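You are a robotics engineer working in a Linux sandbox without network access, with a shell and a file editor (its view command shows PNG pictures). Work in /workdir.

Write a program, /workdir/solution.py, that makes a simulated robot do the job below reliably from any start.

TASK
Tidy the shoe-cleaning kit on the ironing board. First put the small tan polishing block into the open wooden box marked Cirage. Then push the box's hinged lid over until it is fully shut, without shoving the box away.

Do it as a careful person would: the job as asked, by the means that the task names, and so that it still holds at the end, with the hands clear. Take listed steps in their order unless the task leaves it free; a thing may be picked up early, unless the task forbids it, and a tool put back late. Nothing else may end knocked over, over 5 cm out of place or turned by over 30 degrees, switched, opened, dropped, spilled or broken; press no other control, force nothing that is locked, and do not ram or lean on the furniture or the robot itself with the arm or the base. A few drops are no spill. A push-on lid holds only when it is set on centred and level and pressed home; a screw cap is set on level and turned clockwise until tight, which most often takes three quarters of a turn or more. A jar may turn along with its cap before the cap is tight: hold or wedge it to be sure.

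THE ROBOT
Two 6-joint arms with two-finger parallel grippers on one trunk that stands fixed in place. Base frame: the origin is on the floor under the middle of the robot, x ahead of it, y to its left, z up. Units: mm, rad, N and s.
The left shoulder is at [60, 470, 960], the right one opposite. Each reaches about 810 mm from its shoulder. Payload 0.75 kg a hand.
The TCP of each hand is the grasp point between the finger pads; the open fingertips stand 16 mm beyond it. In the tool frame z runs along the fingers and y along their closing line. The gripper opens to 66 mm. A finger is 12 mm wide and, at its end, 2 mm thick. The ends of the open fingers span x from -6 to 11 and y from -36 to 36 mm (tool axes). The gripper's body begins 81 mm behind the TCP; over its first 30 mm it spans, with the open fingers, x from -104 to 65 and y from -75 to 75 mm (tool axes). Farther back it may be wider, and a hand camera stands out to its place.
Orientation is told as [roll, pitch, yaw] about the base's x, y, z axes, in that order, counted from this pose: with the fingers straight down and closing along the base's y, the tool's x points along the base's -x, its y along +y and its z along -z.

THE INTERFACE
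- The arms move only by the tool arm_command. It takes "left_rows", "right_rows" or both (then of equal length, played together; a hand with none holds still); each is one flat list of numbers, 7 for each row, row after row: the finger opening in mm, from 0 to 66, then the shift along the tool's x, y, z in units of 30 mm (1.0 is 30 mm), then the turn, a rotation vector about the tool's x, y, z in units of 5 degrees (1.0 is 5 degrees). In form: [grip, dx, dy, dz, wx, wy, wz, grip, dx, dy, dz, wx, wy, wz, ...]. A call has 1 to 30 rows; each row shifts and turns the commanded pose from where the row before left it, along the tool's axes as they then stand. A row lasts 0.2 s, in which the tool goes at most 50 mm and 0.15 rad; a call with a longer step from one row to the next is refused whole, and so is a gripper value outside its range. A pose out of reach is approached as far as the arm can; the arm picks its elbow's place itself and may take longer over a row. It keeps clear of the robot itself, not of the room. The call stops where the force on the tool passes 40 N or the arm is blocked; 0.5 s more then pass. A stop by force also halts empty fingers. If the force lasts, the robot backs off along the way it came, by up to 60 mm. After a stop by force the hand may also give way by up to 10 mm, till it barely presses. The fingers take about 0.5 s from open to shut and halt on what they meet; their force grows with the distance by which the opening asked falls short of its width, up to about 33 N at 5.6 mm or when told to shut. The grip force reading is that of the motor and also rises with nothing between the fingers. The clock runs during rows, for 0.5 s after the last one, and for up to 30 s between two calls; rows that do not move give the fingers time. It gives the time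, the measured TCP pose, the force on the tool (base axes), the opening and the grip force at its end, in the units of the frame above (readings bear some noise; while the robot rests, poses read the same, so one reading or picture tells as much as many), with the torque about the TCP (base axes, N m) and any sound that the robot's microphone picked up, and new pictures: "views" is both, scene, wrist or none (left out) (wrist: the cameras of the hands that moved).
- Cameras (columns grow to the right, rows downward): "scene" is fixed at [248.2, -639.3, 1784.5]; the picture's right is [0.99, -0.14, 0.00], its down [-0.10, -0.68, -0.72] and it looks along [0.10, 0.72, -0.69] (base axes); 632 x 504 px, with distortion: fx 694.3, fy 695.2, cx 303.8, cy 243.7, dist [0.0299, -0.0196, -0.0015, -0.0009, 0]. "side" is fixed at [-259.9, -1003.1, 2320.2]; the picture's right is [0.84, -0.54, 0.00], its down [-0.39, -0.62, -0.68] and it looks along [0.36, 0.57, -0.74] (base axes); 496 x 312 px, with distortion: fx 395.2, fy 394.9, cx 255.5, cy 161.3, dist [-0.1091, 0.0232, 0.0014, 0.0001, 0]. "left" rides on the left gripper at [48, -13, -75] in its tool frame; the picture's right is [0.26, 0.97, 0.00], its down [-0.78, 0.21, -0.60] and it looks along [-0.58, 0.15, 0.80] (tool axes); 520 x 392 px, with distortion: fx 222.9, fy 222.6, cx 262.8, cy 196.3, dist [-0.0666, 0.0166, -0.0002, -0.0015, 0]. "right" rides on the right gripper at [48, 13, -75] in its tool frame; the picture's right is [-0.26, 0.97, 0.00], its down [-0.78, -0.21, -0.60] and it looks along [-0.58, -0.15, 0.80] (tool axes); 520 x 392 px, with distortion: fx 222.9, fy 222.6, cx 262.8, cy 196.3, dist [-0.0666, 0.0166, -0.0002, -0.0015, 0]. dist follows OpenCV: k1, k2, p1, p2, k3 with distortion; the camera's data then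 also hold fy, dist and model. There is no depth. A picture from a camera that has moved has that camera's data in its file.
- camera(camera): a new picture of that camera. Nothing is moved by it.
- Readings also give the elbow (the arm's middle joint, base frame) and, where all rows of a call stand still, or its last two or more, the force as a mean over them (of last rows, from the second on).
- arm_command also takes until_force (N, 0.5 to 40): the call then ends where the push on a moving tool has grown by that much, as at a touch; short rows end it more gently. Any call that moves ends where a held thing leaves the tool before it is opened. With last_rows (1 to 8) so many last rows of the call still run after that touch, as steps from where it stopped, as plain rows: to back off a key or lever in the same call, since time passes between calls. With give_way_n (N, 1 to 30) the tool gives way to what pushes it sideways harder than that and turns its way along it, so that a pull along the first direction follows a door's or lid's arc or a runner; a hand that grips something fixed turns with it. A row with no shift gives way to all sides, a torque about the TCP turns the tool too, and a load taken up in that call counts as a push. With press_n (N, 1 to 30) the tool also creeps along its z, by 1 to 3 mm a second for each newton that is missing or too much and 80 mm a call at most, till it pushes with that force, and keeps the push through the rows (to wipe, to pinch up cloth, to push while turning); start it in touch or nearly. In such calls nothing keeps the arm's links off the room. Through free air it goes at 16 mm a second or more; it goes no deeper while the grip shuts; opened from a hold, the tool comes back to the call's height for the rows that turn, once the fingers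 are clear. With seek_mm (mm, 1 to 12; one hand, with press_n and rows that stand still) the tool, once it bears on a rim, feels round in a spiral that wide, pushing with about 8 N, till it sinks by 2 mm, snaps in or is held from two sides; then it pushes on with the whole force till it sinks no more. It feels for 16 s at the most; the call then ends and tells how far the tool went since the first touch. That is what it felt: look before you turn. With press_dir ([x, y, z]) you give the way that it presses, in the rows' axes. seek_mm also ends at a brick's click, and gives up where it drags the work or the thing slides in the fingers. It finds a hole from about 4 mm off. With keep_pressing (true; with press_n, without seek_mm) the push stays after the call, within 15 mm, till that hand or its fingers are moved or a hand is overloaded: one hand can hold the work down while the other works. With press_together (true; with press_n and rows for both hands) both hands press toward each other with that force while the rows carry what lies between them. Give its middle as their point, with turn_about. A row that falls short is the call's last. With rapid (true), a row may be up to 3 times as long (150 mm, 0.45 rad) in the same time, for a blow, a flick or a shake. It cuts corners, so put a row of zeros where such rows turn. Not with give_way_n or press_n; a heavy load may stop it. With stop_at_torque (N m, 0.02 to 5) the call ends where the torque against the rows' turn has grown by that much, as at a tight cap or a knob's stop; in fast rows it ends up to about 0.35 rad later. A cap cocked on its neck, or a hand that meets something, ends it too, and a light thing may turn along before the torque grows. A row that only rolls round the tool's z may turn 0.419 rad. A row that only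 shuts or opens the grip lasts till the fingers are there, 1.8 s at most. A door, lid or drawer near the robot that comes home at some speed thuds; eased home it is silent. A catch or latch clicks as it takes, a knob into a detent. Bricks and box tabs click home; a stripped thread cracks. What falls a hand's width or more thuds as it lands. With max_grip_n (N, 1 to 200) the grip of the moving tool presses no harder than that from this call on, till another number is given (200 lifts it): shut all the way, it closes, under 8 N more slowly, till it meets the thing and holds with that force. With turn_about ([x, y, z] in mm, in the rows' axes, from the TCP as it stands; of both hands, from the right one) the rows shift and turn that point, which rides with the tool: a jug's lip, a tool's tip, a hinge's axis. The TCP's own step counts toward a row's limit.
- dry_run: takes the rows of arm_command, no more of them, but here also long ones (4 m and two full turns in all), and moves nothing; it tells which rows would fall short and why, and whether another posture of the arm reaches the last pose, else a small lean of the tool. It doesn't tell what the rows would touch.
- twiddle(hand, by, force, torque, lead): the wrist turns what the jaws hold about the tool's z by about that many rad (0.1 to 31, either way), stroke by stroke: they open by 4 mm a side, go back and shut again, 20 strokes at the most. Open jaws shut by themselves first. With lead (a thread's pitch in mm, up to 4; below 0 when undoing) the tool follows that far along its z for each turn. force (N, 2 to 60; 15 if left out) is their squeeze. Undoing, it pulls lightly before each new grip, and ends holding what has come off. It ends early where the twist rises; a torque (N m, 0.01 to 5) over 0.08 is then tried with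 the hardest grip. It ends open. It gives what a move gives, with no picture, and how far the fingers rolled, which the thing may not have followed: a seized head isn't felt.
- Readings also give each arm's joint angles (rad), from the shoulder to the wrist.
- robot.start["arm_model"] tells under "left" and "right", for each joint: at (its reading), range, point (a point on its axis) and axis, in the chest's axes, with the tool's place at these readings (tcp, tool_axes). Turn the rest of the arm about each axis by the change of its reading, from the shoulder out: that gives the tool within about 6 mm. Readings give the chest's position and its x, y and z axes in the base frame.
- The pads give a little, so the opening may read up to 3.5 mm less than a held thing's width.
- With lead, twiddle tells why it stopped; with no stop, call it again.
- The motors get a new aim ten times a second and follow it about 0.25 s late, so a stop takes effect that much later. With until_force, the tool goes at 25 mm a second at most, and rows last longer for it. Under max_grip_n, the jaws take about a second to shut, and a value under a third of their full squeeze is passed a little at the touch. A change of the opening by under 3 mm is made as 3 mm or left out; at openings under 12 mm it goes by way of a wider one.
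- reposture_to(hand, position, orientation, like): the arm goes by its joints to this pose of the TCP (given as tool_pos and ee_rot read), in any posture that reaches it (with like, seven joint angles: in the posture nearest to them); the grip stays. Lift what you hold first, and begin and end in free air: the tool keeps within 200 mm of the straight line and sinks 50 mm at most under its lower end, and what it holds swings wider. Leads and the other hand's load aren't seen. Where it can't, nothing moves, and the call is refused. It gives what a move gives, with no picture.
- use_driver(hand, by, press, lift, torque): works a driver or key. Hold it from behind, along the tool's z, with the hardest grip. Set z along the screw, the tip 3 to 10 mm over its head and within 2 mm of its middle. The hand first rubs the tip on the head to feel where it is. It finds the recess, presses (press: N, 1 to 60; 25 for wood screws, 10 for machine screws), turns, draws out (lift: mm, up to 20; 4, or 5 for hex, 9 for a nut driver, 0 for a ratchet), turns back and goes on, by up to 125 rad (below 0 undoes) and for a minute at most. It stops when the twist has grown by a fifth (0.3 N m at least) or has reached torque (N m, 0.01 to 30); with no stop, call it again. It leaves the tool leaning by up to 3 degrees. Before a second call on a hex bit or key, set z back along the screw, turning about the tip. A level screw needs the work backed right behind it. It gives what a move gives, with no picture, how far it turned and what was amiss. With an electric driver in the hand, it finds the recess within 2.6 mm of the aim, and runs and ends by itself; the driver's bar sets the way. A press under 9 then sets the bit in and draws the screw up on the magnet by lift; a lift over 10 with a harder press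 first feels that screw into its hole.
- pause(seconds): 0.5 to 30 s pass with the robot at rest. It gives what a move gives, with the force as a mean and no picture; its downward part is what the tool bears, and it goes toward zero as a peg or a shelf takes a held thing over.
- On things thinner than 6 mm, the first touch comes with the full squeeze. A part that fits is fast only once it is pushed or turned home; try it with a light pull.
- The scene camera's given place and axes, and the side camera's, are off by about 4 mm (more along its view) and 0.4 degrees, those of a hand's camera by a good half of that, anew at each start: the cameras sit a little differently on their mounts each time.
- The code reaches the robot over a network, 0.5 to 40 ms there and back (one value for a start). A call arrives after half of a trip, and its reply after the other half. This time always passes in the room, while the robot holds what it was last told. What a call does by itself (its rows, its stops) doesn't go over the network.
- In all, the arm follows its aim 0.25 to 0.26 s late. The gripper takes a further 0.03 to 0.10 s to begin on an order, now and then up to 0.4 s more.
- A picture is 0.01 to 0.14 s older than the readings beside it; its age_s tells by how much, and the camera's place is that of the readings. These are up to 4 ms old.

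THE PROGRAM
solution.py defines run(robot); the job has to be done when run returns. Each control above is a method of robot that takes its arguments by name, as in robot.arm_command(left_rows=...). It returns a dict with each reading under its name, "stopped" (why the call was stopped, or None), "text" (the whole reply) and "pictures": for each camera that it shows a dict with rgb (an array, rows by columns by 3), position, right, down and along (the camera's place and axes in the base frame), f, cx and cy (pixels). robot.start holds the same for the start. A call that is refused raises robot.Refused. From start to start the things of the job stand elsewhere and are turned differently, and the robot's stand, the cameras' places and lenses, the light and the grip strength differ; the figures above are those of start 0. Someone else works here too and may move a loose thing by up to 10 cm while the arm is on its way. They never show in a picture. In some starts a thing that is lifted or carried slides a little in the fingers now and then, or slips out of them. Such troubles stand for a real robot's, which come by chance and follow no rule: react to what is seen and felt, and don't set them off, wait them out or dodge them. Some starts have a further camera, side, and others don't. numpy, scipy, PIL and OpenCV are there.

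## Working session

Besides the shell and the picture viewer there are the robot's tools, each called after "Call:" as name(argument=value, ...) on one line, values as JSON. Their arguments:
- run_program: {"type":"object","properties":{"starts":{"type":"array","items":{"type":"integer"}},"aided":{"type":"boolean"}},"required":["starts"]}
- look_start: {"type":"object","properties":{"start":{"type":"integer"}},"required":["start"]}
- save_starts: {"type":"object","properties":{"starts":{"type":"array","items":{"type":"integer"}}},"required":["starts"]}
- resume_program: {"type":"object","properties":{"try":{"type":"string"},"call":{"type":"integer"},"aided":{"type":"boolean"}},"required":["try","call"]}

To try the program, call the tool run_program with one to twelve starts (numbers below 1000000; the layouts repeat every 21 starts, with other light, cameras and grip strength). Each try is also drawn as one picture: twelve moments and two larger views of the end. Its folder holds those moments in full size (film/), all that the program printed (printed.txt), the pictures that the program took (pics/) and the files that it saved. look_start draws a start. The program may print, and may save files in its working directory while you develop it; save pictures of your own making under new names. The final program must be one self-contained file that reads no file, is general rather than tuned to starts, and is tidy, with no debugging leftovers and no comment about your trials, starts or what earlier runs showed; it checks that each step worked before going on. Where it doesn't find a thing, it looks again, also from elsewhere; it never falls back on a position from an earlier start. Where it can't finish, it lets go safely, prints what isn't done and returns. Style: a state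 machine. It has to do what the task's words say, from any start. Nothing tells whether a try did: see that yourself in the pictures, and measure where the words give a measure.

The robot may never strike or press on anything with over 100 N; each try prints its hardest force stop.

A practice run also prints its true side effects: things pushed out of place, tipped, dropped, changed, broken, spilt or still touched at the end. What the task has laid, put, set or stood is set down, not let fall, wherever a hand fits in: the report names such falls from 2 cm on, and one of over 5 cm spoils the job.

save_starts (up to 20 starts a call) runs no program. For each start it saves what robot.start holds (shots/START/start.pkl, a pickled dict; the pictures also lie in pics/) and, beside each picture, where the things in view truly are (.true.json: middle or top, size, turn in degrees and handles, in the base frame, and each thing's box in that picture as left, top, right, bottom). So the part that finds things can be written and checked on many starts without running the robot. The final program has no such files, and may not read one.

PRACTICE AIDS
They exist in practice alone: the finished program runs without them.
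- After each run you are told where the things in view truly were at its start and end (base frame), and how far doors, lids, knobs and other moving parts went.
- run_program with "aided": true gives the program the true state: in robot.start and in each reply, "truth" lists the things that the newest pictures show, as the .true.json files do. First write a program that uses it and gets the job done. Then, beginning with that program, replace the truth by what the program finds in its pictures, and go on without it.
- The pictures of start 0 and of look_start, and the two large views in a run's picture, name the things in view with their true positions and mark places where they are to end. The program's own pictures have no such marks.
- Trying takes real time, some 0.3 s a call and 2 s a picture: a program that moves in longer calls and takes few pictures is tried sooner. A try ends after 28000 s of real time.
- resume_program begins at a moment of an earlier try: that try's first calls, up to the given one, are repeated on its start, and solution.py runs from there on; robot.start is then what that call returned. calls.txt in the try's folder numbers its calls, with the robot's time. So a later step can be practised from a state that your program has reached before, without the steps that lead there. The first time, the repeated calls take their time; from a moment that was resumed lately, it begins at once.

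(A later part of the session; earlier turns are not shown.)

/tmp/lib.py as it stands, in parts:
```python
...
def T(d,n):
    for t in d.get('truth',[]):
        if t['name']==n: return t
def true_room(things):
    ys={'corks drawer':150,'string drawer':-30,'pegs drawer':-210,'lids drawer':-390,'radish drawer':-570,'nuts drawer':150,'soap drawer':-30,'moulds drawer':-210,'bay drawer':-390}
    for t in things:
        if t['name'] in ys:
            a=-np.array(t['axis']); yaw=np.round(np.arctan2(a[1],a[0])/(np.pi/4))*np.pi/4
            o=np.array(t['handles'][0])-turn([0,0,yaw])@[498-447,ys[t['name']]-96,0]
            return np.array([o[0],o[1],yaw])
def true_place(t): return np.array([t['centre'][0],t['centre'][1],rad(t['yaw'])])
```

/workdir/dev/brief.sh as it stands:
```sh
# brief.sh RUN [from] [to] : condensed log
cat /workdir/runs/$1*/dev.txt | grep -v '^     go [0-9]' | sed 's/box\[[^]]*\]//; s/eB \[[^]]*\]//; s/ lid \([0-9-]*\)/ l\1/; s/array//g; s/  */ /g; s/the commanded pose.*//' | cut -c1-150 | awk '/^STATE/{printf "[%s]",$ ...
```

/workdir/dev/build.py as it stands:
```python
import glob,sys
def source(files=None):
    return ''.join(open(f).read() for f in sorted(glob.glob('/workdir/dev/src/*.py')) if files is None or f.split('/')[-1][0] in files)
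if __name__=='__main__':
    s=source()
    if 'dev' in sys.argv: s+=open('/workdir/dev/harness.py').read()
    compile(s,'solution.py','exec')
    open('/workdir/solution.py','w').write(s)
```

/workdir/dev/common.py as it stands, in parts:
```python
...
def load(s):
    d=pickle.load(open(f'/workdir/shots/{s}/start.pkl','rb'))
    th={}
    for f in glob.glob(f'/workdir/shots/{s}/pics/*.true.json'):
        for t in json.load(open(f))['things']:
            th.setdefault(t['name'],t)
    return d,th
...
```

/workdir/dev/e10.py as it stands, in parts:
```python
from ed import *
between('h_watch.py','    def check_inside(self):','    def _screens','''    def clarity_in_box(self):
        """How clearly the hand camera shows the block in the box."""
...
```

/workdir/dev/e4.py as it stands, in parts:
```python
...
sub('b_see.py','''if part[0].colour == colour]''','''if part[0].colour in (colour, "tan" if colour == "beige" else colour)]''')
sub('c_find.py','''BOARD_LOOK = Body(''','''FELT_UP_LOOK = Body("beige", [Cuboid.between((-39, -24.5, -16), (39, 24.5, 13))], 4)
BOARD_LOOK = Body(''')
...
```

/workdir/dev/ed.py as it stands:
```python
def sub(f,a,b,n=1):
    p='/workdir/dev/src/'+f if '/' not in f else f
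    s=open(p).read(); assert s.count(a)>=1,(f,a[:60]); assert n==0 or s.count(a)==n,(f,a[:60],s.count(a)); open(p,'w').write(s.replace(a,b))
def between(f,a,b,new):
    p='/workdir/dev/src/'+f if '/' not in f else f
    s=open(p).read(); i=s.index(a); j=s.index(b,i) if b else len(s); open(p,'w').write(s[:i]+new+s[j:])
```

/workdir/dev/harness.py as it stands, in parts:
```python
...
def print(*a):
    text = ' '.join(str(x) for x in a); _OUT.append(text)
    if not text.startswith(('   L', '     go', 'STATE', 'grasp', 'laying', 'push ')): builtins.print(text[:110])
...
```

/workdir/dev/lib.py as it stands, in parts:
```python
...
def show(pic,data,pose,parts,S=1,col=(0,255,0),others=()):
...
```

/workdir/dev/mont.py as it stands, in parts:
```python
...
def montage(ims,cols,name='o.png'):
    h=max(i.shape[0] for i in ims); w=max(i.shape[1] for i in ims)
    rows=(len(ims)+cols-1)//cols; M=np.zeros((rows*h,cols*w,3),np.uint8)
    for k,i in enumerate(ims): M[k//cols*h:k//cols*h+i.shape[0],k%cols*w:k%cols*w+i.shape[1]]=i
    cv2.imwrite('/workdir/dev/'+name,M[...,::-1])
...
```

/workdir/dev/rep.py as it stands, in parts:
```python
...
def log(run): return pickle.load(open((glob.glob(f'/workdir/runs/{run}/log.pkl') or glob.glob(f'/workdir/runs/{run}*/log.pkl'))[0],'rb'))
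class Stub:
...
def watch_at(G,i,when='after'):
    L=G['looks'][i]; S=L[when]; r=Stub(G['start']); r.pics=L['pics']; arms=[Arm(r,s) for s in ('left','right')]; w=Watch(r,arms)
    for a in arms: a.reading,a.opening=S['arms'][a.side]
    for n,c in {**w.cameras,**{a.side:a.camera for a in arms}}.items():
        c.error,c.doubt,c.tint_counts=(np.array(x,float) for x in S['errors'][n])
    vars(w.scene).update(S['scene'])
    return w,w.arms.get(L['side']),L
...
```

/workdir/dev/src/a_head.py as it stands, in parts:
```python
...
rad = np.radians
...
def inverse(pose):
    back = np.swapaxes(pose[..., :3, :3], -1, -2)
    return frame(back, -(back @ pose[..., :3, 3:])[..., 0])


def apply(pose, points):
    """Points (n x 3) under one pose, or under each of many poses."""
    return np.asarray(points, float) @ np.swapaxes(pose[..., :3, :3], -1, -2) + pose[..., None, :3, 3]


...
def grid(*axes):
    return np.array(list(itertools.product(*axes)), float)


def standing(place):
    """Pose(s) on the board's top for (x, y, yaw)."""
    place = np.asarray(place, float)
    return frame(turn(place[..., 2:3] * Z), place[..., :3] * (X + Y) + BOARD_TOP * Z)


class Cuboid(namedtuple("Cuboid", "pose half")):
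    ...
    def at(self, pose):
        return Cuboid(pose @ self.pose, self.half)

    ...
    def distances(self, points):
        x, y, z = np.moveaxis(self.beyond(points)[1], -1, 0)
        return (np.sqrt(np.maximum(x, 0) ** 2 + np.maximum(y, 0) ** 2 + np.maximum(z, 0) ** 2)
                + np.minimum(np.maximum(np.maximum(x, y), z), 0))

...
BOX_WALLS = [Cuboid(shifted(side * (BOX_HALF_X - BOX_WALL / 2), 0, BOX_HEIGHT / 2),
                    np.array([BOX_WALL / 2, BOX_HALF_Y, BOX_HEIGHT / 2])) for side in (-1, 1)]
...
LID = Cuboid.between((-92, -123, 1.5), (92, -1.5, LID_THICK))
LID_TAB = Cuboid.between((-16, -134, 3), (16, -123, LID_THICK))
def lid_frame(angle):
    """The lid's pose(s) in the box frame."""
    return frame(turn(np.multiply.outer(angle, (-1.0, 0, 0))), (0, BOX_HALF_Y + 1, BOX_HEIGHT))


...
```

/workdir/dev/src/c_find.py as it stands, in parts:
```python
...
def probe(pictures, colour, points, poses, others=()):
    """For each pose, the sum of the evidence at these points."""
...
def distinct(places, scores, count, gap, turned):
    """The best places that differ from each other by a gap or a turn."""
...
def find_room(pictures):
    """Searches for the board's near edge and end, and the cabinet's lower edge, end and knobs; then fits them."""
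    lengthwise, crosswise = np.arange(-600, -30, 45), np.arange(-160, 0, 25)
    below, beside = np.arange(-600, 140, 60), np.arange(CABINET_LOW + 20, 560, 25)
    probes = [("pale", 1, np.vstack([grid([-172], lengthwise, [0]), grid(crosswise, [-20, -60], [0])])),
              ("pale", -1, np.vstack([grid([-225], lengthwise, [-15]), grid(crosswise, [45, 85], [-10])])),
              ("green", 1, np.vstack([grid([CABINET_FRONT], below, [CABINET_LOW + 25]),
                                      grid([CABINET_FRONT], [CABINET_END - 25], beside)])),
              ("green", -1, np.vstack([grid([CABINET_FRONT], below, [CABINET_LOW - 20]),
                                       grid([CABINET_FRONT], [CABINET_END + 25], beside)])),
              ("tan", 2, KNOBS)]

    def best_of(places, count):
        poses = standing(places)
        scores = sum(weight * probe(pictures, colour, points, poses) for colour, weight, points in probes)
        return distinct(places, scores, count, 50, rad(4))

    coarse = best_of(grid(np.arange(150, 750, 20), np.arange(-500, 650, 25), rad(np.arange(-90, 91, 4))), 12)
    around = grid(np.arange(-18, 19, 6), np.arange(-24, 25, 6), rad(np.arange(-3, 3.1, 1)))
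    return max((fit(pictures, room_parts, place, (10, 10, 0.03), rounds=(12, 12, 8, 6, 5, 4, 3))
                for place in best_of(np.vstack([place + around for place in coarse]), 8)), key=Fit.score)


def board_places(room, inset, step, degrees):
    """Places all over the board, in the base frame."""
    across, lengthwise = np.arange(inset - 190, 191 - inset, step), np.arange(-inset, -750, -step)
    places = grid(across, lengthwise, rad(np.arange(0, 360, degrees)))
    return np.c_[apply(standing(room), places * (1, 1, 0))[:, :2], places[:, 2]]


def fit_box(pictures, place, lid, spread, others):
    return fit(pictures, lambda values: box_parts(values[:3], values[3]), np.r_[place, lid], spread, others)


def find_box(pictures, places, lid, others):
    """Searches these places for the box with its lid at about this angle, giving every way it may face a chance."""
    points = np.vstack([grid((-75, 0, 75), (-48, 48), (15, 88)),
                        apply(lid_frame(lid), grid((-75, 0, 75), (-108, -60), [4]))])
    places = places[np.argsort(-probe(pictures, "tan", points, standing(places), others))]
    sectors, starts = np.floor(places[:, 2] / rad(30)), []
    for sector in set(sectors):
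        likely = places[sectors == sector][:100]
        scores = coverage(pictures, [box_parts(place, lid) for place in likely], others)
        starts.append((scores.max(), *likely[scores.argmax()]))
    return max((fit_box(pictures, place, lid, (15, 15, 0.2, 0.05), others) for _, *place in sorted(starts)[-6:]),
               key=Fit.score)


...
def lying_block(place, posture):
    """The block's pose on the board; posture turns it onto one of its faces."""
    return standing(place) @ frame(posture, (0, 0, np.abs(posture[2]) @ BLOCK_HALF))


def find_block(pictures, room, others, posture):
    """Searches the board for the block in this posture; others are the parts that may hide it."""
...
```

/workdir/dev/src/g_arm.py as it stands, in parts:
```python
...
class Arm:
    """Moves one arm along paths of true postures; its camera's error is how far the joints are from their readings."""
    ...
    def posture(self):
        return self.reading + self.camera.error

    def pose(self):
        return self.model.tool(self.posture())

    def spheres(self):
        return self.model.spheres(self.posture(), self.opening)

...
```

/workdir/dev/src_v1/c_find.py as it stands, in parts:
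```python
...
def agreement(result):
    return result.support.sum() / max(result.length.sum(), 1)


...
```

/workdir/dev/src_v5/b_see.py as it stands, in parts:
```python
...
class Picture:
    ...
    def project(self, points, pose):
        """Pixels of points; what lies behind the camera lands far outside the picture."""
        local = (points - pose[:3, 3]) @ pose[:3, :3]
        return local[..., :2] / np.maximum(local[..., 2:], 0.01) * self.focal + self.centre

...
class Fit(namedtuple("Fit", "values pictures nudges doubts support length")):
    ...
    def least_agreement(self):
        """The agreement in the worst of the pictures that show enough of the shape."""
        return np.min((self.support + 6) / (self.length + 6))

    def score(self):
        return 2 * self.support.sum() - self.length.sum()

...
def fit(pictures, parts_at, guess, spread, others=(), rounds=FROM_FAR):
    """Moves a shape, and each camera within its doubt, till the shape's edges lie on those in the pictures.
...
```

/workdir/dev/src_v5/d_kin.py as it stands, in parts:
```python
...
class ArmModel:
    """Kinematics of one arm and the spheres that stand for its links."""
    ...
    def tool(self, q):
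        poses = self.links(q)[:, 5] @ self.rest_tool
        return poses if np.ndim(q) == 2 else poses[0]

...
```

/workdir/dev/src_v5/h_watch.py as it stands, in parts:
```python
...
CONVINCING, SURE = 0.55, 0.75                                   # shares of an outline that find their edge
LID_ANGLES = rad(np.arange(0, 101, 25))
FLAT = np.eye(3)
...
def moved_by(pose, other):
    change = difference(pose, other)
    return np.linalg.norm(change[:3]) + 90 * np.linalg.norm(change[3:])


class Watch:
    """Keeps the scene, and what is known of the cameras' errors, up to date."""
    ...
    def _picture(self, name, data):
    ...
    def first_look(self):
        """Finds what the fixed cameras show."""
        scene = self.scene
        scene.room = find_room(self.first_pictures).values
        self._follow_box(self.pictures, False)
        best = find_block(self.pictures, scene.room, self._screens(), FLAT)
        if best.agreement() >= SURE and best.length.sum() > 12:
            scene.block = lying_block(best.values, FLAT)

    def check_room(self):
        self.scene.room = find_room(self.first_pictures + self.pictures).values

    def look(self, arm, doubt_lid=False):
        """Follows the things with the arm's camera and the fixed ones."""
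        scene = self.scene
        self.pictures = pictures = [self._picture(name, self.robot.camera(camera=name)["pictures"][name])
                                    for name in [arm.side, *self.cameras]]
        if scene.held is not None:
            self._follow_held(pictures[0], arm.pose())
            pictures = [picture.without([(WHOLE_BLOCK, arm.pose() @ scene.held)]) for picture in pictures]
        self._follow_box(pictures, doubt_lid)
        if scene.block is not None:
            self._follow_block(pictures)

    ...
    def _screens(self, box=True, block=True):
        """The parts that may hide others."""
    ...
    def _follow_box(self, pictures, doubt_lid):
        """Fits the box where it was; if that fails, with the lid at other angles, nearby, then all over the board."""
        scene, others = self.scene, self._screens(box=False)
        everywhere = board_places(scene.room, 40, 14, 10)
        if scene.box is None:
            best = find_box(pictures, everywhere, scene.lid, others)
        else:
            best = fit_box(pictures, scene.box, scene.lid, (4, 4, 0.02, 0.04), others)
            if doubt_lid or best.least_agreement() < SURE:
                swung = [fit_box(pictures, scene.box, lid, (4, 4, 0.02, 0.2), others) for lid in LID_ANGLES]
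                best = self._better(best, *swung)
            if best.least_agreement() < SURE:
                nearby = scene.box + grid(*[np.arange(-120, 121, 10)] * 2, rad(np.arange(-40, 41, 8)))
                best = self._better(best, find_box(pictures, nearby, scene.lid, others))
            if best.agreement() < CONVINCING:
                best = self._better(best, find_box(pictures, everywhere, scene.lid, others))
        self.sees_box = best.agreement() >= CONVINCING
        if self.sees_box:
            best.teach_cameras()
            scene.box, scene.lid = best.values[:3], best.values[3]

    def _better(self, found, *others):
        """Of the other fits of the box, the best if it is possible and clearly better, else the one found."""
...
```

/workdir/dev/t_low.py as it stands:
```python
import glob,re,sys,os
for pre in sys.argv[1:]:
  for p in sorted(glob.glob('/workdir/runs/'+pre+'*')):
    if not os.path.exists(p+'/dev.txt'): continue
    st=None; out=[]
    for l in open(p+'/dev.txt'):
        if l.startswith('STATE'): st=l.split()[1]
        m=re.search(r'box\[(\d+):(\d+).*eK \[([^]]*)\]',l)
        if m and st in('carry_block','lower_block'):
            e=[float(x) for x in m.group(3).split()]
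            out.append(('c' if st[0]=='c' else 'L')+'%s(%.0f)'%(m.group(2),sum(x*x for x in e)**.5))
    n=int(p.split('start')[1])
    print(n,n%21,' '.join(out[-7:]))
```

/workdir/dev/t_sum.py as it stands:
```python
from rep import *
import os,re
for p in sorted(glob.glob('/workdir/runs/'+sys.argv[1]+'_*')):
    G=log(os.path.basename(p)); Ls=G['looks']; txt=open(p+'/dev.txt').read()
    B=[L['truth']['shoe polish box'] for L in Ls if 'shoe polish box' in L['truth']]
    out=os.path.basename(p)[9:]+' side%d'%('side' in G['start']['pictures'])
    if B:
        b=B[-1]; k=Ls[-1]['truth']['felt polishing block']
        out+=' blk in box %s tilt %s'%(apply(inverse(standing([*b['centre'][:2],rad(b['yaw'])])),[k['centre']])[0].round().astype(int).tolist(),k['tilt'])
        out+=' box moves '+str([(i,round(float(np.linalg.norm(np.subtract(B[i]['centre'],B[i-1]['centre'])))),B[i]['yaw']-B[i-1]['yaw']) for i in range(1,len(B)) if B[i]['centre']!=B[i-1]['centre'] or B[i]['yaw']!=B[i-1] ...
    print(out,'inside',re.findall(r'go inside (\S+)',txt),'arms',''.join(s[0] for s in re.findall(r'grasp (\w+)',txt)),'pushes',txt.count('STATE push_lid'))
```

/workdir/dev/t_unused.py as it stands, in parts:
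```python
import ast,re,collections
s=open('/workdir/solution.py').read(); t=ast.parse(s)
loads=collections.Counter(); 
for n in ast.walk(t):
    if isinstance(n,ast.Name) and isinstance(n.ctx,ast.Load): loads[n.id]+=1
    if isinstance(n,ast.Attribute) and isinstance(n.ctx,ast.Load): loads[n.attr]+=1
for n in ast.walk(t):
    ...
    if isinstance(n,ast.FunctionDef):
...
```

```bash
cd /workdir/dev; export OMP_NUM_THREADS=1; cat > t_e.py <<'EOF'
from ed import *
between('c_find.py','''    def best_of(places, count):''','''

def board_places(''','''    def scores(places):
        poses = standing(places)
        return sum(weight * probe(pictures, colour, points, poses) for colour, weight, points in probes)

    coarse = grid(np.arange(150, 750, 20), np.arange(-500, 650, 25), rad(np.arange(-90, 91, 4)))
    around = grid(np.arange(-18, 19, 6), np.arange(-24, 25, 6), rad(np.arange(-3, 3.1, 1)))
    fine = np.vstack([place + around for place in distinct(coarse, scores(coarse), 12, 50, rad(4))])
    fits = [fit(pictures, room_parts, place, (10, 10, 0.03), rounds=(12, 12, 8, 6, 5, 4, 3))
            for place in distinct(fine, scores(fine), 8, 50, rad(4))]
    places = np.array([one.values for one in fits])
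    return places[np.argmax(scores(places) + [0.4 * one.score() for one in fits])]
''')
sub('c_find.py','''"""Searches for the board's near edge and end, and the cabinet's lower edge, end and knobs; then fits them."""''',
 '''"""The room's place, from the board's near edge and end, and the cabinet's lower edge, end and knobs."""''')
between('c_find.py','def find_box(','''    points = np.vstack([grid((-75''','''def find_box(pictures, room, lid, others):
    """Searches the board for the box with its lid at about this angle, giving each way it may face a chance."""
    places = board_places(room, 40, 14, 10)
''')
between('h_watch.py','''        scene.room = find_room(self.first_pictures).values''','''    def look(self''','''        scene.room = find_room(self.first_pictures)
        box = find_box(self.pictures, scene.room, scene.lid, self._screens())
        self.sees_box = box.agreement() >= SURE
        if self.sees_box:
            scene.box = box.values[:3]
            block = find_block(self.pictures, scene.room, self._screens(), FLAT)
            if block.agreement() >= SURE and block.length.sum() > 12:
                scene.block = lying_block(block.values, FLAT)

    def check_room(self):
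        self.scene.room = find_room(self.first_pictures + self.pictures)

''')
between('h_watch.py','''        """Fits the box where it was;''','''        self.sees_box = best.agreement() >= CONVINCING''','''        """Fits the box where it was; if that fails, with the lid at other angles, then all over the board."""
        scene, others = self.scene, self._screens(box=False)
        if scene.box is None:
            best = find_box(pictures, scene.room, scene.lid, others)
        else:
            best = fit_box(pictures, scene.box, scene.lid, (4, 4, 0.02, 0.04), others)
            if doubt_lid or best.least_agreement() < SURE:
                swung = [fit_box(pictures, scene.box, lid, (4, 4, 0.02, 0.2), others) for lid in LID_ANGLES]
                best = self._better(best, *swung)
            if best.least_agreement() < SURE:
                best = self._better(best, find_box(pictures, scene.room, scene.lid, others))
''')
EOF
python t_e.py
cat > t_rep.py <<'EOF'
# replay logged looks with the present code; MOVE shifts the believed box first
from rep import *
import os
part=int(sys.argv[1]); mode=sys.argv[2]; rng=np.random.default_rng(part)
runs=[os.path.basename(p) for p in sorted(sum([glob.glob(f'/workdir/runs/{n}_*') for n in ('011','013','014','015','017')],[]))][part::2]
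bad=n=ns=0; ts=[]; _f=find_box
def find_box(*a):
    global ns; ns+=1; return _f(*a)
for r in runs:
    G=log(r)
    if r.endswith(('511','207','209')): continue
    import re
    lines=[l for l in open(f'/workdir/runs/{r}/dev.txt') if l.startswith('   L')]
    def least(l):
        m=re.search(r'box\[([^]]*)\]',l); return 0 if not m else min((float(x.split(':')[0])+6)/(float(x.split(':')[1])+6) for x in m.group(1).split('/'))
    idx=[i for i in range(1,len(G['looks'])) if least(lines[i])<0.76] if mode=='same' else rng.choice(np.arange(1,len(G['looks'])-3),4,replace=False)
    for i in idx:
        good=G['looks'][i]['after']['scene']
        w,arm,L=watch_at(G,i,'before'); sc=w.scene
        if mode!='same': a=rng.uniform(0,7); sc.box=sc.box+np.r_[rng.uniform(25,100)*np.array([np.cos(a),np.sin(a)]),rng.uniform(-.3,.3)]
        t=time.time(); w.look(arm,doubt_lid=L['state']=='check_lid'); ts.append(time.time()-t); e=moved_by(standing(sc.box),standing(good['box'])); n+=1
        d=moved_by(arm.pose(),arm.model.tool(arm.reading+L['after']['errors'][arm.side][0]))
        if e>8 or d>8 or not w.sees_box or abs(sc.lid-good['lid'])>.1: bad+=1; print(r,i,L['state'],'err %.0f hand %.0f lid %.0f/%.0f'%(e,d,np.degrees(sc.lid),np.degrees(good['lid'])),w.sees_box,flush=True)
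print(bad,'of',n,'searches',ns,'time %.1f'%np.mean(ts))
EOF
(python t_rep.py 0 same > a.txt 2>&1 &  python t_rep.py 1 same > b.txt 2>&1; wait); cat a.txt b.txt
```

```text
0 of 169 searches 0 time 2.6
0 of 130 searches 0 time 2.5
```

```bash
cd /workdir/dev; export OMP_NUM_THREADS=1; (python t_rep.py 0 move > a.txt 2>&1 &  python t_rep.py 1 move > b.txt 2>&1; wait); cat a.txt b.txt
```

```text
011_start202 3 reach_block err 10 hand 2 lid 100/100 True
011_start204 12 carry_block err 56 hand 1 lid 101/100 False
013_start216 5 drag_block err 9 hand 3 lid 99/101 True
014_start241 31 take_stock err 89 hand 3 lid 101/-1 False
4 of 80 searches 0 time 2.4
015_start303 16 carry_block err 13 hand 0 lid 101/100 True
015_start307 2 survey err 12 hand 6 lid 100/100 True
2 of 68 searches 0 time 2.1
```

```bash
cd /workdir/dev; export OMP_NUM_THREADS=1; cat > t_first.py <<'EOF'
# first look on saved starts: python t_first.py 'starts' [noside]
from rep import *
def first(s,noside):
    st,th=load(s)
    if noside: st['pictures'].pop('side',None)
    r=Stub(st); arms=[Arm(r,x) for x in('left','right')]; w=Watch(r,arms); w.first_look(); return st,th,w
if __name__=='__main__':
  n=0; bad=0; nob=[]; nobox=[]; t=time.time()
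  for s in eval(sys.argv[1]):
    st,th,w=first(s,len(sys.argv)>2); sc=w.scene; n+=1
    tb=true_place(th['shoe polish box']); tr=true_room(list(th.values()))
    eb=-1 if sc.box is None else moved_by(standing(sc.box),standing(tb)); er=moved_by(standing(sc.room),standing(tr))
    ek=-1 if sc.block is None else 888 if 'felt polishing block' not in th else np.linalg.norm(sc.block[:2,3]-th['felt polishing block']['centre'][:2])
    if eb<0: nobox.append(s)
    elif ek<0: nob.append(s)
    if eb>25 or er>25 or ek>20: bad+=1; print(s,s%21,'side' in st['pictures'],'room %.0f box %.0f block %.0f'%(er,eb,ek),flush=True)
  print(bad,'bad of',n,'no box',nobox,'no block',nob,'time %.1f'%((time.time()-t)/n))
EOF
(python t_first.py '[*range(1000,1079),511,*range(40)]' > a.txt 2>&1 &  python t_first.py '[*range(1000,1079),511,*range(40)]' noside > b.txt 2>&1; wait); cat a.txt b.txt
```

```text
0 bad of 120 no box [1001, 1015, 1021, 1022, 1036, 1043, 1051, 1054, 511] no block [] time 4.1
1025 17 False room 35 box 12 block 11
1049 20 False room 25 box 25 block 29
1053 3 False room 29 box 3 block 2
1055 5 False room 29 box 19 block 21
1076 5 False room 21 box 22 block 22
5 bad of 120 no box [1001, 1015, 1022, 1036, 1038, 1043, 1046, 1051, 1054, 1061, 1068, 511, 37] no block [] time 2.5
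```

```bash
cd /workdir/dev; export OMP_NUM_THREADS=1; python t_sum.py 017 | cut -c1-200; python t_low.py 017 | sed -n 4,5p; sh brief.sh 017_start503 | sed -n 14,26p;  sh brief.sh 017_start504 | sed -n 14,26p
```

```text
500 side1 blk in box [13, 0, 22] tilt 0 box moves [] inside ['0.93'] arms rrrr pushes 1
501 side1 blk in box [-3, -2, 22] tilt 0 box moves [] inside ['0.91'] arms lll pushes 1
502 side1 blk in box [1, -3, 22] tilt 0 box moves [] inside ['0.78'] arms rrrr pushes 1
503 side1 blk in box [-47, -5, 22] tilt 0 box moves [(17, 2, 1.0), (18, 2, 0.0), (19, 3, 1.0)] inside ['0.86'] arms lll pushes 1
504 side1 blk in box [-4, 1, 22] tilt 0 box moves [(19, 1, 0.0)] inside ['1.00'] arms rrr pushes 1
505 side1 blk in box [-2, 5, 22] tilt 0 box moves [] inside ['1.00'] arms llllll pushes 1
506 side1 blk in box [0, 1, 22] tilt 0 box moves [] inside ['0.85'] arms rrrr pushes 1
507 side1 blk in box [2, -1, 22] tilt 0 box moves [] inside ['0.84'] arms rrr pushes 1
508 side1 blk in box [2, 8, 22] tilt 0 box moves [] inside ['0.99'] arms rrr pushes 1
509 side1 blk in box [8, -5, 22] tilt 0 box moves [] inside ['0.98'] arms rrr pushes 1
510 side1 blk in box [-12, 3, 22] tilt 0 box moves [] inside ['0.96'] arms llll pushes 1
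511 side1 blk in box [211, 107, 16] tilt 0 box moves [] inside [] arms  pushes 0
503 20 c119(2) c78(4) c64(1) L50(6) L38(4) L14(4) L14(5)
504 0 c0(5) c7(2) c11(2) c49(3) L49(3) L36(4) L5(5)
 L11 c46 t130 l100 tl 100 eK [ 0.1 -0.8 0.9] tilt 36/35 held [ 1.2 -0.9 11.7] w 49.0 d 0.5 F 7
 L12 c50 t135 l100 tl 100 eK [ 0.3 -1. 1.4] tilt 35/34 held [ 2. -0.6 11.5] w 49.0 d 0.2 F 24
 L13 c54 t138 l100 tl 100 eK [ 0.1 -0.8 2. ] tilt 36/36 held [ 0.5 -0.3 17.3] w 49.0 d 0.5 F 28
 L14 c58 t141 l101 tl 100 eK [2.9 1.3 1.9] tilt 30/31 held [ 0.5 -0.3 17.3] w 49.0 d 3.6 F 12
 L15 c62 t143 l101 tl 100 eK [-0.5 0.5 0.3] tilt 37/38 held [ 1. -0.1 22.1] w 49.0 d 1.5 F 29
laying 22 [-44.9 -1.2 0.3 -0.2 0.5 1.4 23.2 2.4 0. 0.2]
[lower_block] L16 c66 t146 l101 tl 100 eK [2.9 3.1 3.5] tilt 34/35 held [ 1. -0.1 22.1] w 49.0 d 1.3 F 32
 L17 c70 t149 l101 tl 102 eK [1.7 2.8 2.6] tilt 33/32 held [ 1. -0.1 22.1] w 49.0 d 1.6 F 35
 L18 c76 t154 l105 tl 105 eK [1.3 2.7 2.6] tilt 30/30 held [ 1. -0.1 22.1] w 49.0 d 1.5 F 15
 L19 c82 t160 l105 tl 105 eK [1.1 3.3 3. ] tilt 30/29 held [ 1. -0.1 22.1] w 49.0 d 0.8 F 23
[release_block] L20 c87 t165 l104 tl 105 d 1.6 F 38
 L21 c91 t166 l106 tl 105 d 16.0 F 34
 L22 c95 t170 l106 tl 105 d 5.7 F 27
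 L11 c45 t92 l101 tl 100 eK [-0.5 -2.6 -2.5] tilt 58/60 held [ 3.1 2.2 13.3] w 49.0 d 0.6 F 5
 L12 c49 t95 l101 tl 100 eK [ 1.5 -4.8 -0.8] tilt 60/61 held [ 2.2 1.6 14. ] w 49.0 d 0.0 F 25
 L13 c53 t97 l101 tl 100 eK [ 0.8 -1.6 -1.3] tilt 53/55 held [ 2.1 1.1 12.6] w 49.0 d 4.1 F 12
 L14 c58 t102 l101 tl 100 eK [ 1.3 -0.2 -1.5] tilt 43/44 held [ 1.4 1.2 12.4] w 49.0 d 2.9 F 13
 L15 c62 t104 l100 tl 100 eK [ 0.9 -0.6 -2.4] tilt 32/32 held [ 1.4 1.2 12.4] w 49.0 d 1.5 F 26
laying 28 [ -3.8 4. -0.4 -0.2 -0.1 3.5 13.8 -10.9 -0.1 -0.3]
[lower_block] L16 c66 t108 l100 tl 100 eK [ 1. -2.7 1.3] tilt 24/24 held [ 1.4 1.2 12.4] w 49.0 d 3.4 F 36
 L17 c70 t110 l100 tl 100 eK [ 1.7 -2.6 -2.1] tilt 18/19 held [ 1.4 1.2 12.4] w 49.0 d 2.2 F 10
 L18 c76 t116 l100 tl 101 eK [ 0.4 -4.5 -2.4] tilt 14/16 held [ 1.4 1.2 12.4] w 49.0 d 0.1 F 6
[release_block]release_block: the arm stopped: stopped in row 9 (right hand): the force on the tool passed its limit at 40 N (the readings are from after the stop); 
[take_stock] L19 c81 t124 l102 tl 102 d 0.9 F 36
 go seek: stowed False block False None
[back_off] L20 c85 t134 l102 tl 102 d 0.8 F 35
```

```bash
cd /workdir/dev; export OMP_NUM_THREADS=1; cat > t_touch.py <<'EOF'
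from rep import *
G=log(sys.argv[1]); ims=[]
for i in eval(sys.argv[2]):
    w,arm,L=watch_at(G,i); sc=w.scene; sp=arm.spheres(); tool=arm.pose(); out=f'L{i} lid {np.degrees(sc.lid):.0f}'
    for name,parts in (('lid',[p.at(lid_frame(sc.lid)) for p in (LID,LID_TAB)]),('walls',BOX_WALLS)):
        d=np.min([p.at(standing(sc.box)).distances(sp[None,:,:3])[0]-sp[:,3] for p in parts],axis=0); k=d.argmin()
        out+=f' | {name} {d[k]:.1f} at tool {apply(inverse(tool),sp[k:k+1,:3])[0].round()} r{sp[k,3]:.0f}'
    print(out, 'q',arm.posture().round(1))
    if len(sys.argv)>3:
      for cam in ('scene','side'):
        pic=w._picture(cam,L['pics'][cam]); pic.seen[:]=1; S=3 if cam=='scene' else 6
        im=show(pic,L['pics'][cam],pic.pose(),[],S); c=(pic.project((standing(sc.box)[:3,3]+150*Z)[None],pic.pose())[0]*S).astype(int)
        ims.append(im[max(c[1]-260,0):c[1]+260,max(c[0]-260,0):c[0]+260])
if ims: montage(ims,2)
EOF
python t_touch.py 017_start503 '[16,17,18,19,20,21]'; python t_touch.py 017_start504 '[17,18,19,20]'; python t_touch.py 014_start251 '[20,21,22,23,24,25]' 2>&1 | tail -6;  python t_touch.py 017_start503 '[19]' pic >/dev/null
```

```text
L16 lid 101 | lid 22.7 at tool [ 54. -12. -80.] r12 | walls 36.3 at tool [ 10.  34. -17.] r7 q [0.8 0.7 0.7 0.2 1.1 1.5]
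L17 lid 101 | lid 10.6 at tool [ 54. -12. -80.] r12 | walls 16.1 at tool [-15.  70. -78.] r7 q [0.9 0.9 0.6 0.1 1.1 1.5]
L18 lid 105 | lid 11.1 at tool [ 54. -12. -80.] r12 | walls 0.6 at tool [-15.  70. -92.] r7 q [0.8 0.9 0.6 0.1 1.1 1.6]
L19 lid 105 | lid 10.4 at tool [ 54. -12. -80.] r12 | walls 0.4 at tool [-15.  70. -92.] r7 q [0.8 0.9 0.6 0.1 1.1 1.6]
L20 lid 104 | lid 32.4 at tool [ 54. -12. -80.] r12 | walls 25.1 at tool [  5. -32.  14.] r2 q [0.8 0.8 0.6 0.1 1.1 1.6]
L21 lid 106 | lid 30.6 at tool [ 18.  49. -50.] r11 | walls 50.5 at tool [ 4. 32. 14.] r2 q [0.8 0.6 0.8 0.1 1.  1.6]
L17 lid 100 | lid 26.9 at tool [ 54.  13. -80.] r12 | walls 20.2 at tool [-16. -43. -50.] r11 q [0.8 0.9 0.6 0.1 1.4 2. ]
L18 lid 100 | lid 22.8 at tool [ 54.  13. -80.] r12 | walls 3.3 at tool [-15. -70. -78.] r7 q [0.8 0.9 0.6 0.1 1.4 2. ]
L19 lid 102 | lid 27.8 at tool [ 54.  13. -80.] r12 | walls 17.8 at tool [-16. -49. -50.] r11 q [0.8 0.8 0.6 0.1 1.3 1.9]
L20 lid 102 | lid 66.6 at tool [ 18. -49. -50.] r11 | walls 55.2 at tool [ -3. -32.  14.] r2 q [ 0.8  0.7  0.6 -0.   1.4  2. ]
L20 lid 100 | lid 82.8 at tool [   4.  -17. -150.] r24 | walls 112.2 at tool [ 11. -70. -78.] r7 q [ 1.1  0.4  1.4  0.3  1.4 -1.8]
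L21 lid 100 | lid 57.2 at tool [ 54.  13. -80.] r12 | walls 91.0 at tool [ 14. -13. -31.] r10 q [ 1.1  0.4  1.4 -0.1  1.2 -1.9]
L22 lid 100 | lid 21.5 at tool [ 54.  13. -80.] r12 | walls 45.7 at tool [ 4. -1. 14.] r2 q [ 1.2  0.4  1.4 -0.4  1.  -2. ]
L23 lid 100 | lid 18.3 at tool [ 54.  13. -80.] r12 | walls 42.5 at tool [ 4. -1. 14.] r2 q [ 1.2  0.5  1.4 -0.4  1.  -2. ]
L24 lid 100 | lid 66.2 at tool [ 54.  13. -80.] r12 | walls 92.2 at tool [ 5. -1. 14.] r2 q [ 1.2  0.3  1.7 -0.4  0.9 -2. ]
L25 lid 100 | lid 91.4 at tool [ 54.  13. -80.] r12 | walls 122.2 at tool [ 4. -1. 14.] r2 q [ 1.2  0.2  1.6 -0.4  1.  -1.8]
```

View /workdir/dev/o.png

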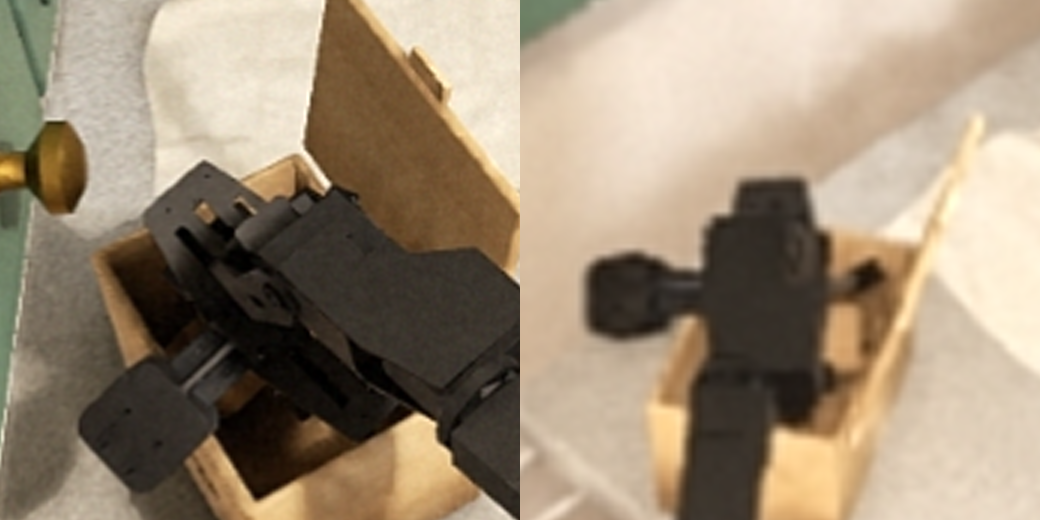

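```bash
cd /workdir/dev; export OMP_NUM_THREADS=1; cat > t_lidgap.py <<'EOF'
from rep import *
import os
rows=[]
for p in sorted(sum([glob.glob(f'/workdir/runs/{n}_*') for n in ('008','010','011','013','014','015','017')],[])):
    r=os.path.basename(p); G=log(r); M={s:ArmModel(G['start'],s) for s in('left','right')}; prev=100.3
    for i,L in enumerate(G['looks']):
        S=L['after']; sc=S['scene']; tl=L['truth'].get('shoe polish box lid',{}).get('now')
        if not L['side'] or tl is None or tl<99 or sc['box'] is None or L['state'] in('push_lid','reach_lid') or r.endswith('511'): continue
        m=M[L['side']]; q=S['arms'][L['side']][0]+S['errors'][L['side']][0]; sp=m.spheres(q,S['arms'][L['side']][1]); tool=m.tool(q)
        lid=standing(sc['box'])@lid_frame(rad(tl))
        d=np.min([c.at(lid).distances(sp[None,:,:3])[0]-sp[:,3] for c in (LID,LID_TAB)],axis=0); k=d.argmin()
        rows.append((d[k],tl-prev,r[4:],i,L['state'],apply(inverse(tool),sp[k:k+1,:3])[0].round().astype(int).tolist(),(tool[:3,:3].T@lid[:3,2]).round(1).tolist(),tl)); prev=tl
rows.sort(key=lambda x:x[0])
for n,x in enumerate(rows):
    if x[0]<12.5 and x[5][0]>30 or x[1]>0.4: print('%.1f +%.1f'%x[:2],*x[2:])
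EOF
python t_lidgap.py | head -50
```

```text
0.2 +0.0 start120 16  [54, -12, -80] [1.0, 0.2, -0.2] 100.4
1.4 +0.9 start251 49 lower_block [54, 13, -80] [0.9, -0.4, -0.0] 103.1
2.5 +-0.9 start251 47 lower_block [54, 13, -80] [0.9, -0.4, -0.1] 102.1
2.8 +0.1 start251 48 lower_block [54, 13, -80] [0.9, -0.4, -0.1] 102.2
2.8 +3.1 start251 46 lower_block [54, 13, -80] [0.9, -0.4, -0.0] 103.0
7.3 +0.2 start251 45 lower_block [54, 13, -80] [0.9, -0.4, -0.1] 99.9
7.6 +0.0 start241 20 lower_block [54, -13, -80] [1.0, 0.1, 0.2] 100.4
8.2 +0.1 start304 13 lower_block [54, -13, -80] [1.0, 0.1, 0.2] 100.4
8.6 +0.0 start237 40 lower_block [54, -12, -80] [1.0, 0.2, 0.2] 100.6
8.8 +0.0 start102 20  [54, -13, -80] [1.0, -0.0, 0.3] 100.4
8.9 +0.0 start506 19 lower_block [54, 14, -80] [1.0, -0.0, 0.3] 100.4
9.1 +0.0 start335 18 lower_block [54, -12, -80] [0.9, 0.4, 0.2] 100.4
9.2 +0.0 start220 26 lower_block [54, -12, -80] [1.0, 0.1, 0.2] 100.6
9.4 +0.0 start120 17  [54, -12, -80] [1.0, 0.2, -0.2] 100.4
9.6 +0.0 start300 32 lower_block [54, -13, -80] [1.0, 0.2, 0.2] 100.5
9.6 +0.0 start205 39 carry_block [54, -12, -80] [-0.8, -0.5, -0.4] 100.7
9.7 +0.0 start102 17  [54, -13, -80] [1.0, 0.0, 0.2] 100.4
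9.7 +0.0 start204 20 release_block [54, -13, -80] [1.0, 0.3, -0.1] 100.4
9.8 +0.0 start510 24 lower_block [54, -12, -80] [1.0, 0.2, 0.2] 100.4
9.9 +0.0 start303 21 lower_block [54, -13, -80] [1.0, 0.1, 0.2] 100.4
9.9 +0.0 start120 23  [54, -12, -80] [1.0, 0.2, -0.1] 100.4
9.9 +0.1 start205 26 take_block [54, -12, -80] [-0.8, 0.6, 0.0] 100.5
10.0 +0.0 start314 19 lower_block [54, -12, -80] [0.9, 0.3, 0.2] 100.4
10.1 +0.0 start100 19  [54, -12, -80] [1.0, 0.2, -0.1] 100.4
10.1 +0.0 start114 20  [54, -12, -80] [1.0, 0.2, 0.1] 100.4
10.1 +0.0 start216 27 lower_block [54, -12, -80] [1.0, 0.2, 0.2] 100.4
10.4 +0.0 start106 35  [54, -12, -80] [-0.9, -0.2, -0.3] 100.4
10.4 +0.0 start106 34  [54, -12, -80] [-0.9, -0.2, -0.3] 100.4
10.4 +0.0 start114 21  [54, -12, -80] [1.0, 0.2, 0.2] 100.4
10.4 +0.0 start106 33  [54, -12, -80] [-0.9, -0.2, -0.3] 100.4
10.6 +0.0 start103 17  [54, 13, -80] [0.9, 0.1, 0.4] 100.4
10.6 +0.0 start503 19 lower_block [54, -12, -80] [0.9, 0.4, 0.2] 105.0
10.6 +0.0 start120 20  [54, -12, -80] [1.0, 0.3, 0.1] 100.4
10.7 +0.0 start106 32  [54, -12, -80] [-0.9, -0.2, -0.3] 100.4
10.7 +1.1 start503 17 lower_block [54, -12, -80] [0.9, 0.3, 0.1] 101.5
10.8 +0.0 start111 22  [54, -12, -80] [1.0, 0.2, 0.2] 100.4
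11.0 +0.0 start507 13 lower_block [54, 13, -80] [1.0, 0.1, 0.3] 100.4
11.0 +0.0 start303 19 lower_block [54, -13, -80] [1.0, 0.2, 0.1] 100.4
11.2 +0.0 start501 15 lower_block [54, -13, -80] [1.0, -0.0, 0.2] 100.4
11.3 +3.5 start503 18 lower_block [54, -12, -80] [0.9, 0.4, 0.2] 105.0
11.4 +0.0 start204 14 carry_block [54, -13, -80] [1.0, 0.3, -0.0] 100.4
11.5 +0.0 start237 39 lower_block [54, -12, -80] [1.0, 0.2, 0.1] 100.6
11.5 +0.0 start120 19  [54, -12, -80] [0.9, 0.3, -0.0] 100.4
11.6 +0.0 start204 16 lower_block [54, -13, -80] [0.9, 0.4, 0.1] 100.4
11.6 +0.0 start100 20  [54, -12, -80] [1.0, 0.2, 0.0] 100.4
11.6 +0.0 start300 31 lower_block [54, -13, -80] [1.0, 0.2, 0.2] 100.5
11.7 +0.0 start216 23 carry_block [54, -12, -80] [1.0, 0.2, -0.1] 100.4
11.7 +0.0 start216 25 lower_block [54, -12, -80] [1.0, 0.2, 0.1] 100.4
11.7 +0.0 start100 26  [54, -12, -80] [1.0, 0.2, -0.1] 100.4
11.8 +0.0 start509 24 lower_block [99, -46, -210] [1.0, -0.1, 0.2] 100.4
```

```bash
cd /workdir/dev; export OMP_NUM_THREADS=1; cat > t_touch2.py <<'EOF'
from rep import *
for r in sys.argv[1:]:
  G=log(r)
  for i,L in enumerate(G['looks']):
    if L['state']!='lower_block': continue
    S=L['after']; sc=S['scene']; tl=L['truth']['shoe polish box lid']['now']; m=ArmModel(G['start'],L['side'])
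    q=S['arms'][L['side']][0]+S['errors'][L['side']][0]; sp=m.spheres(q,49); links=m.body(49)[0]; lid=standing(sc['box'])@lid_frame(rad(tl))
    d=np.min([c.at(lid).distances(sp[None,:,:3])[0]-sp[:,3] for c in (LID,LID_TAB)],axis=0); loc=apply(inverse(m.tool(q)),sp[:,:3])
    body=(links==5)&(loc[:,0]<30); k=np.flatnonzero(body)[d[body].argmin()]
    print(r[9:],i,'lid',tl,'cam %.0f body %.0f'%(d[(links==5)&~body].min(),d[k]),loc[k].round(),'links',[round(d[links==l].min()) for l in(4,3,2)],'err',np.degrees(S['errors'][L['side']][0]).round(1))
EOF
python t_touch2.py 017_start503 015_start335 015_start314 017_start504
```

```text
503 16 lid 100.4 cam 22 body 30 [ 18.  43. -50.] links [55, 74, 113] err [-0.6 -0.4  0.4  1.7  0.3 -2.7]
503 17 lid 101.5 cam 11 body 25 [ 18.  42. -50.] links [40, 41, 81] err [-0.5 -0.4  0.4  1.7  0.1 -2.7]
503 18 lid 105.0 cam 11 body 26 [ 11.  70. -92.] links [44, 42, 80] err [-0.4 -0.3  0.4  1.6 -0.  -2.7]
503 19 lid 105.0 cam 11 body 25 [ 11.  70. -92.] links [43, 43, 81] err [-0.3 -0.3  0.5  1.4 -0.1 -2.8]
335 16 lid 100.4 cam 25 body 30 [ 18.  42. -50.] links [59, 74, 109] err [-0.4 -0.7  0.6  0.8  0.9 -2. ]
335 17 lid 100.4 cam 15 body 22 [ 18.  42. -50.] links [49, 50, 88] err [-0.3 -0.7  0.6  0.8  0.9 -2. ]
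335 18 lid 100.4 cam 9 body 26 [ 21.  30. -92.] links [42, 40, 79] err [-0.3 -0.7  0.6  0.8  0.9 -2. ]
314 17 lid 100.4 cam 18 body 29 [ 18.  43. -50.] links [53, 68, 105] err [-0.4  0.1 -0.2  0.8  0.5 -2.1]
314 18 lid 100.4 cam 12 body 23 [ 18.  42. -50.] links [49, 50, 89] err [-0.3  0.2 -0.2  0.8  0.5 -2. ]
314 19 lid 100.4 cam 10 body 30 [ 21.  30. -92.] links [47, 47, 84] err [-0.3  0.2 -0.1  0.5  0.6 -2.1]
504 16 lid 100.4 cam 38 body 41 [ 18. -43. -50.] links [73, 97, 133] err [ 0.5  0.7 -1.  -0.9 -0.1 -1.1]
504 17 lid 100.4 cam 27 body 29 [ 18. -43. -50.] links [62, 77, 115] err [ 0.5  0.9 -0.9 -1.  -0.2 -1.1]
504 18 lid 100.9 cam 23 body 27 [ 18. -43. -50.] links [59, 72, 109] err [ 0.5  0.9 -0.9 -1.  -0.2 -1.1]
```

```bash
cd /workdir/dev; python build.py; python t_unused.py | grep -v __init__; awk 'length>120' src/*; python build.py dev; cp -r src src_v6
```

```text
(no output)
```

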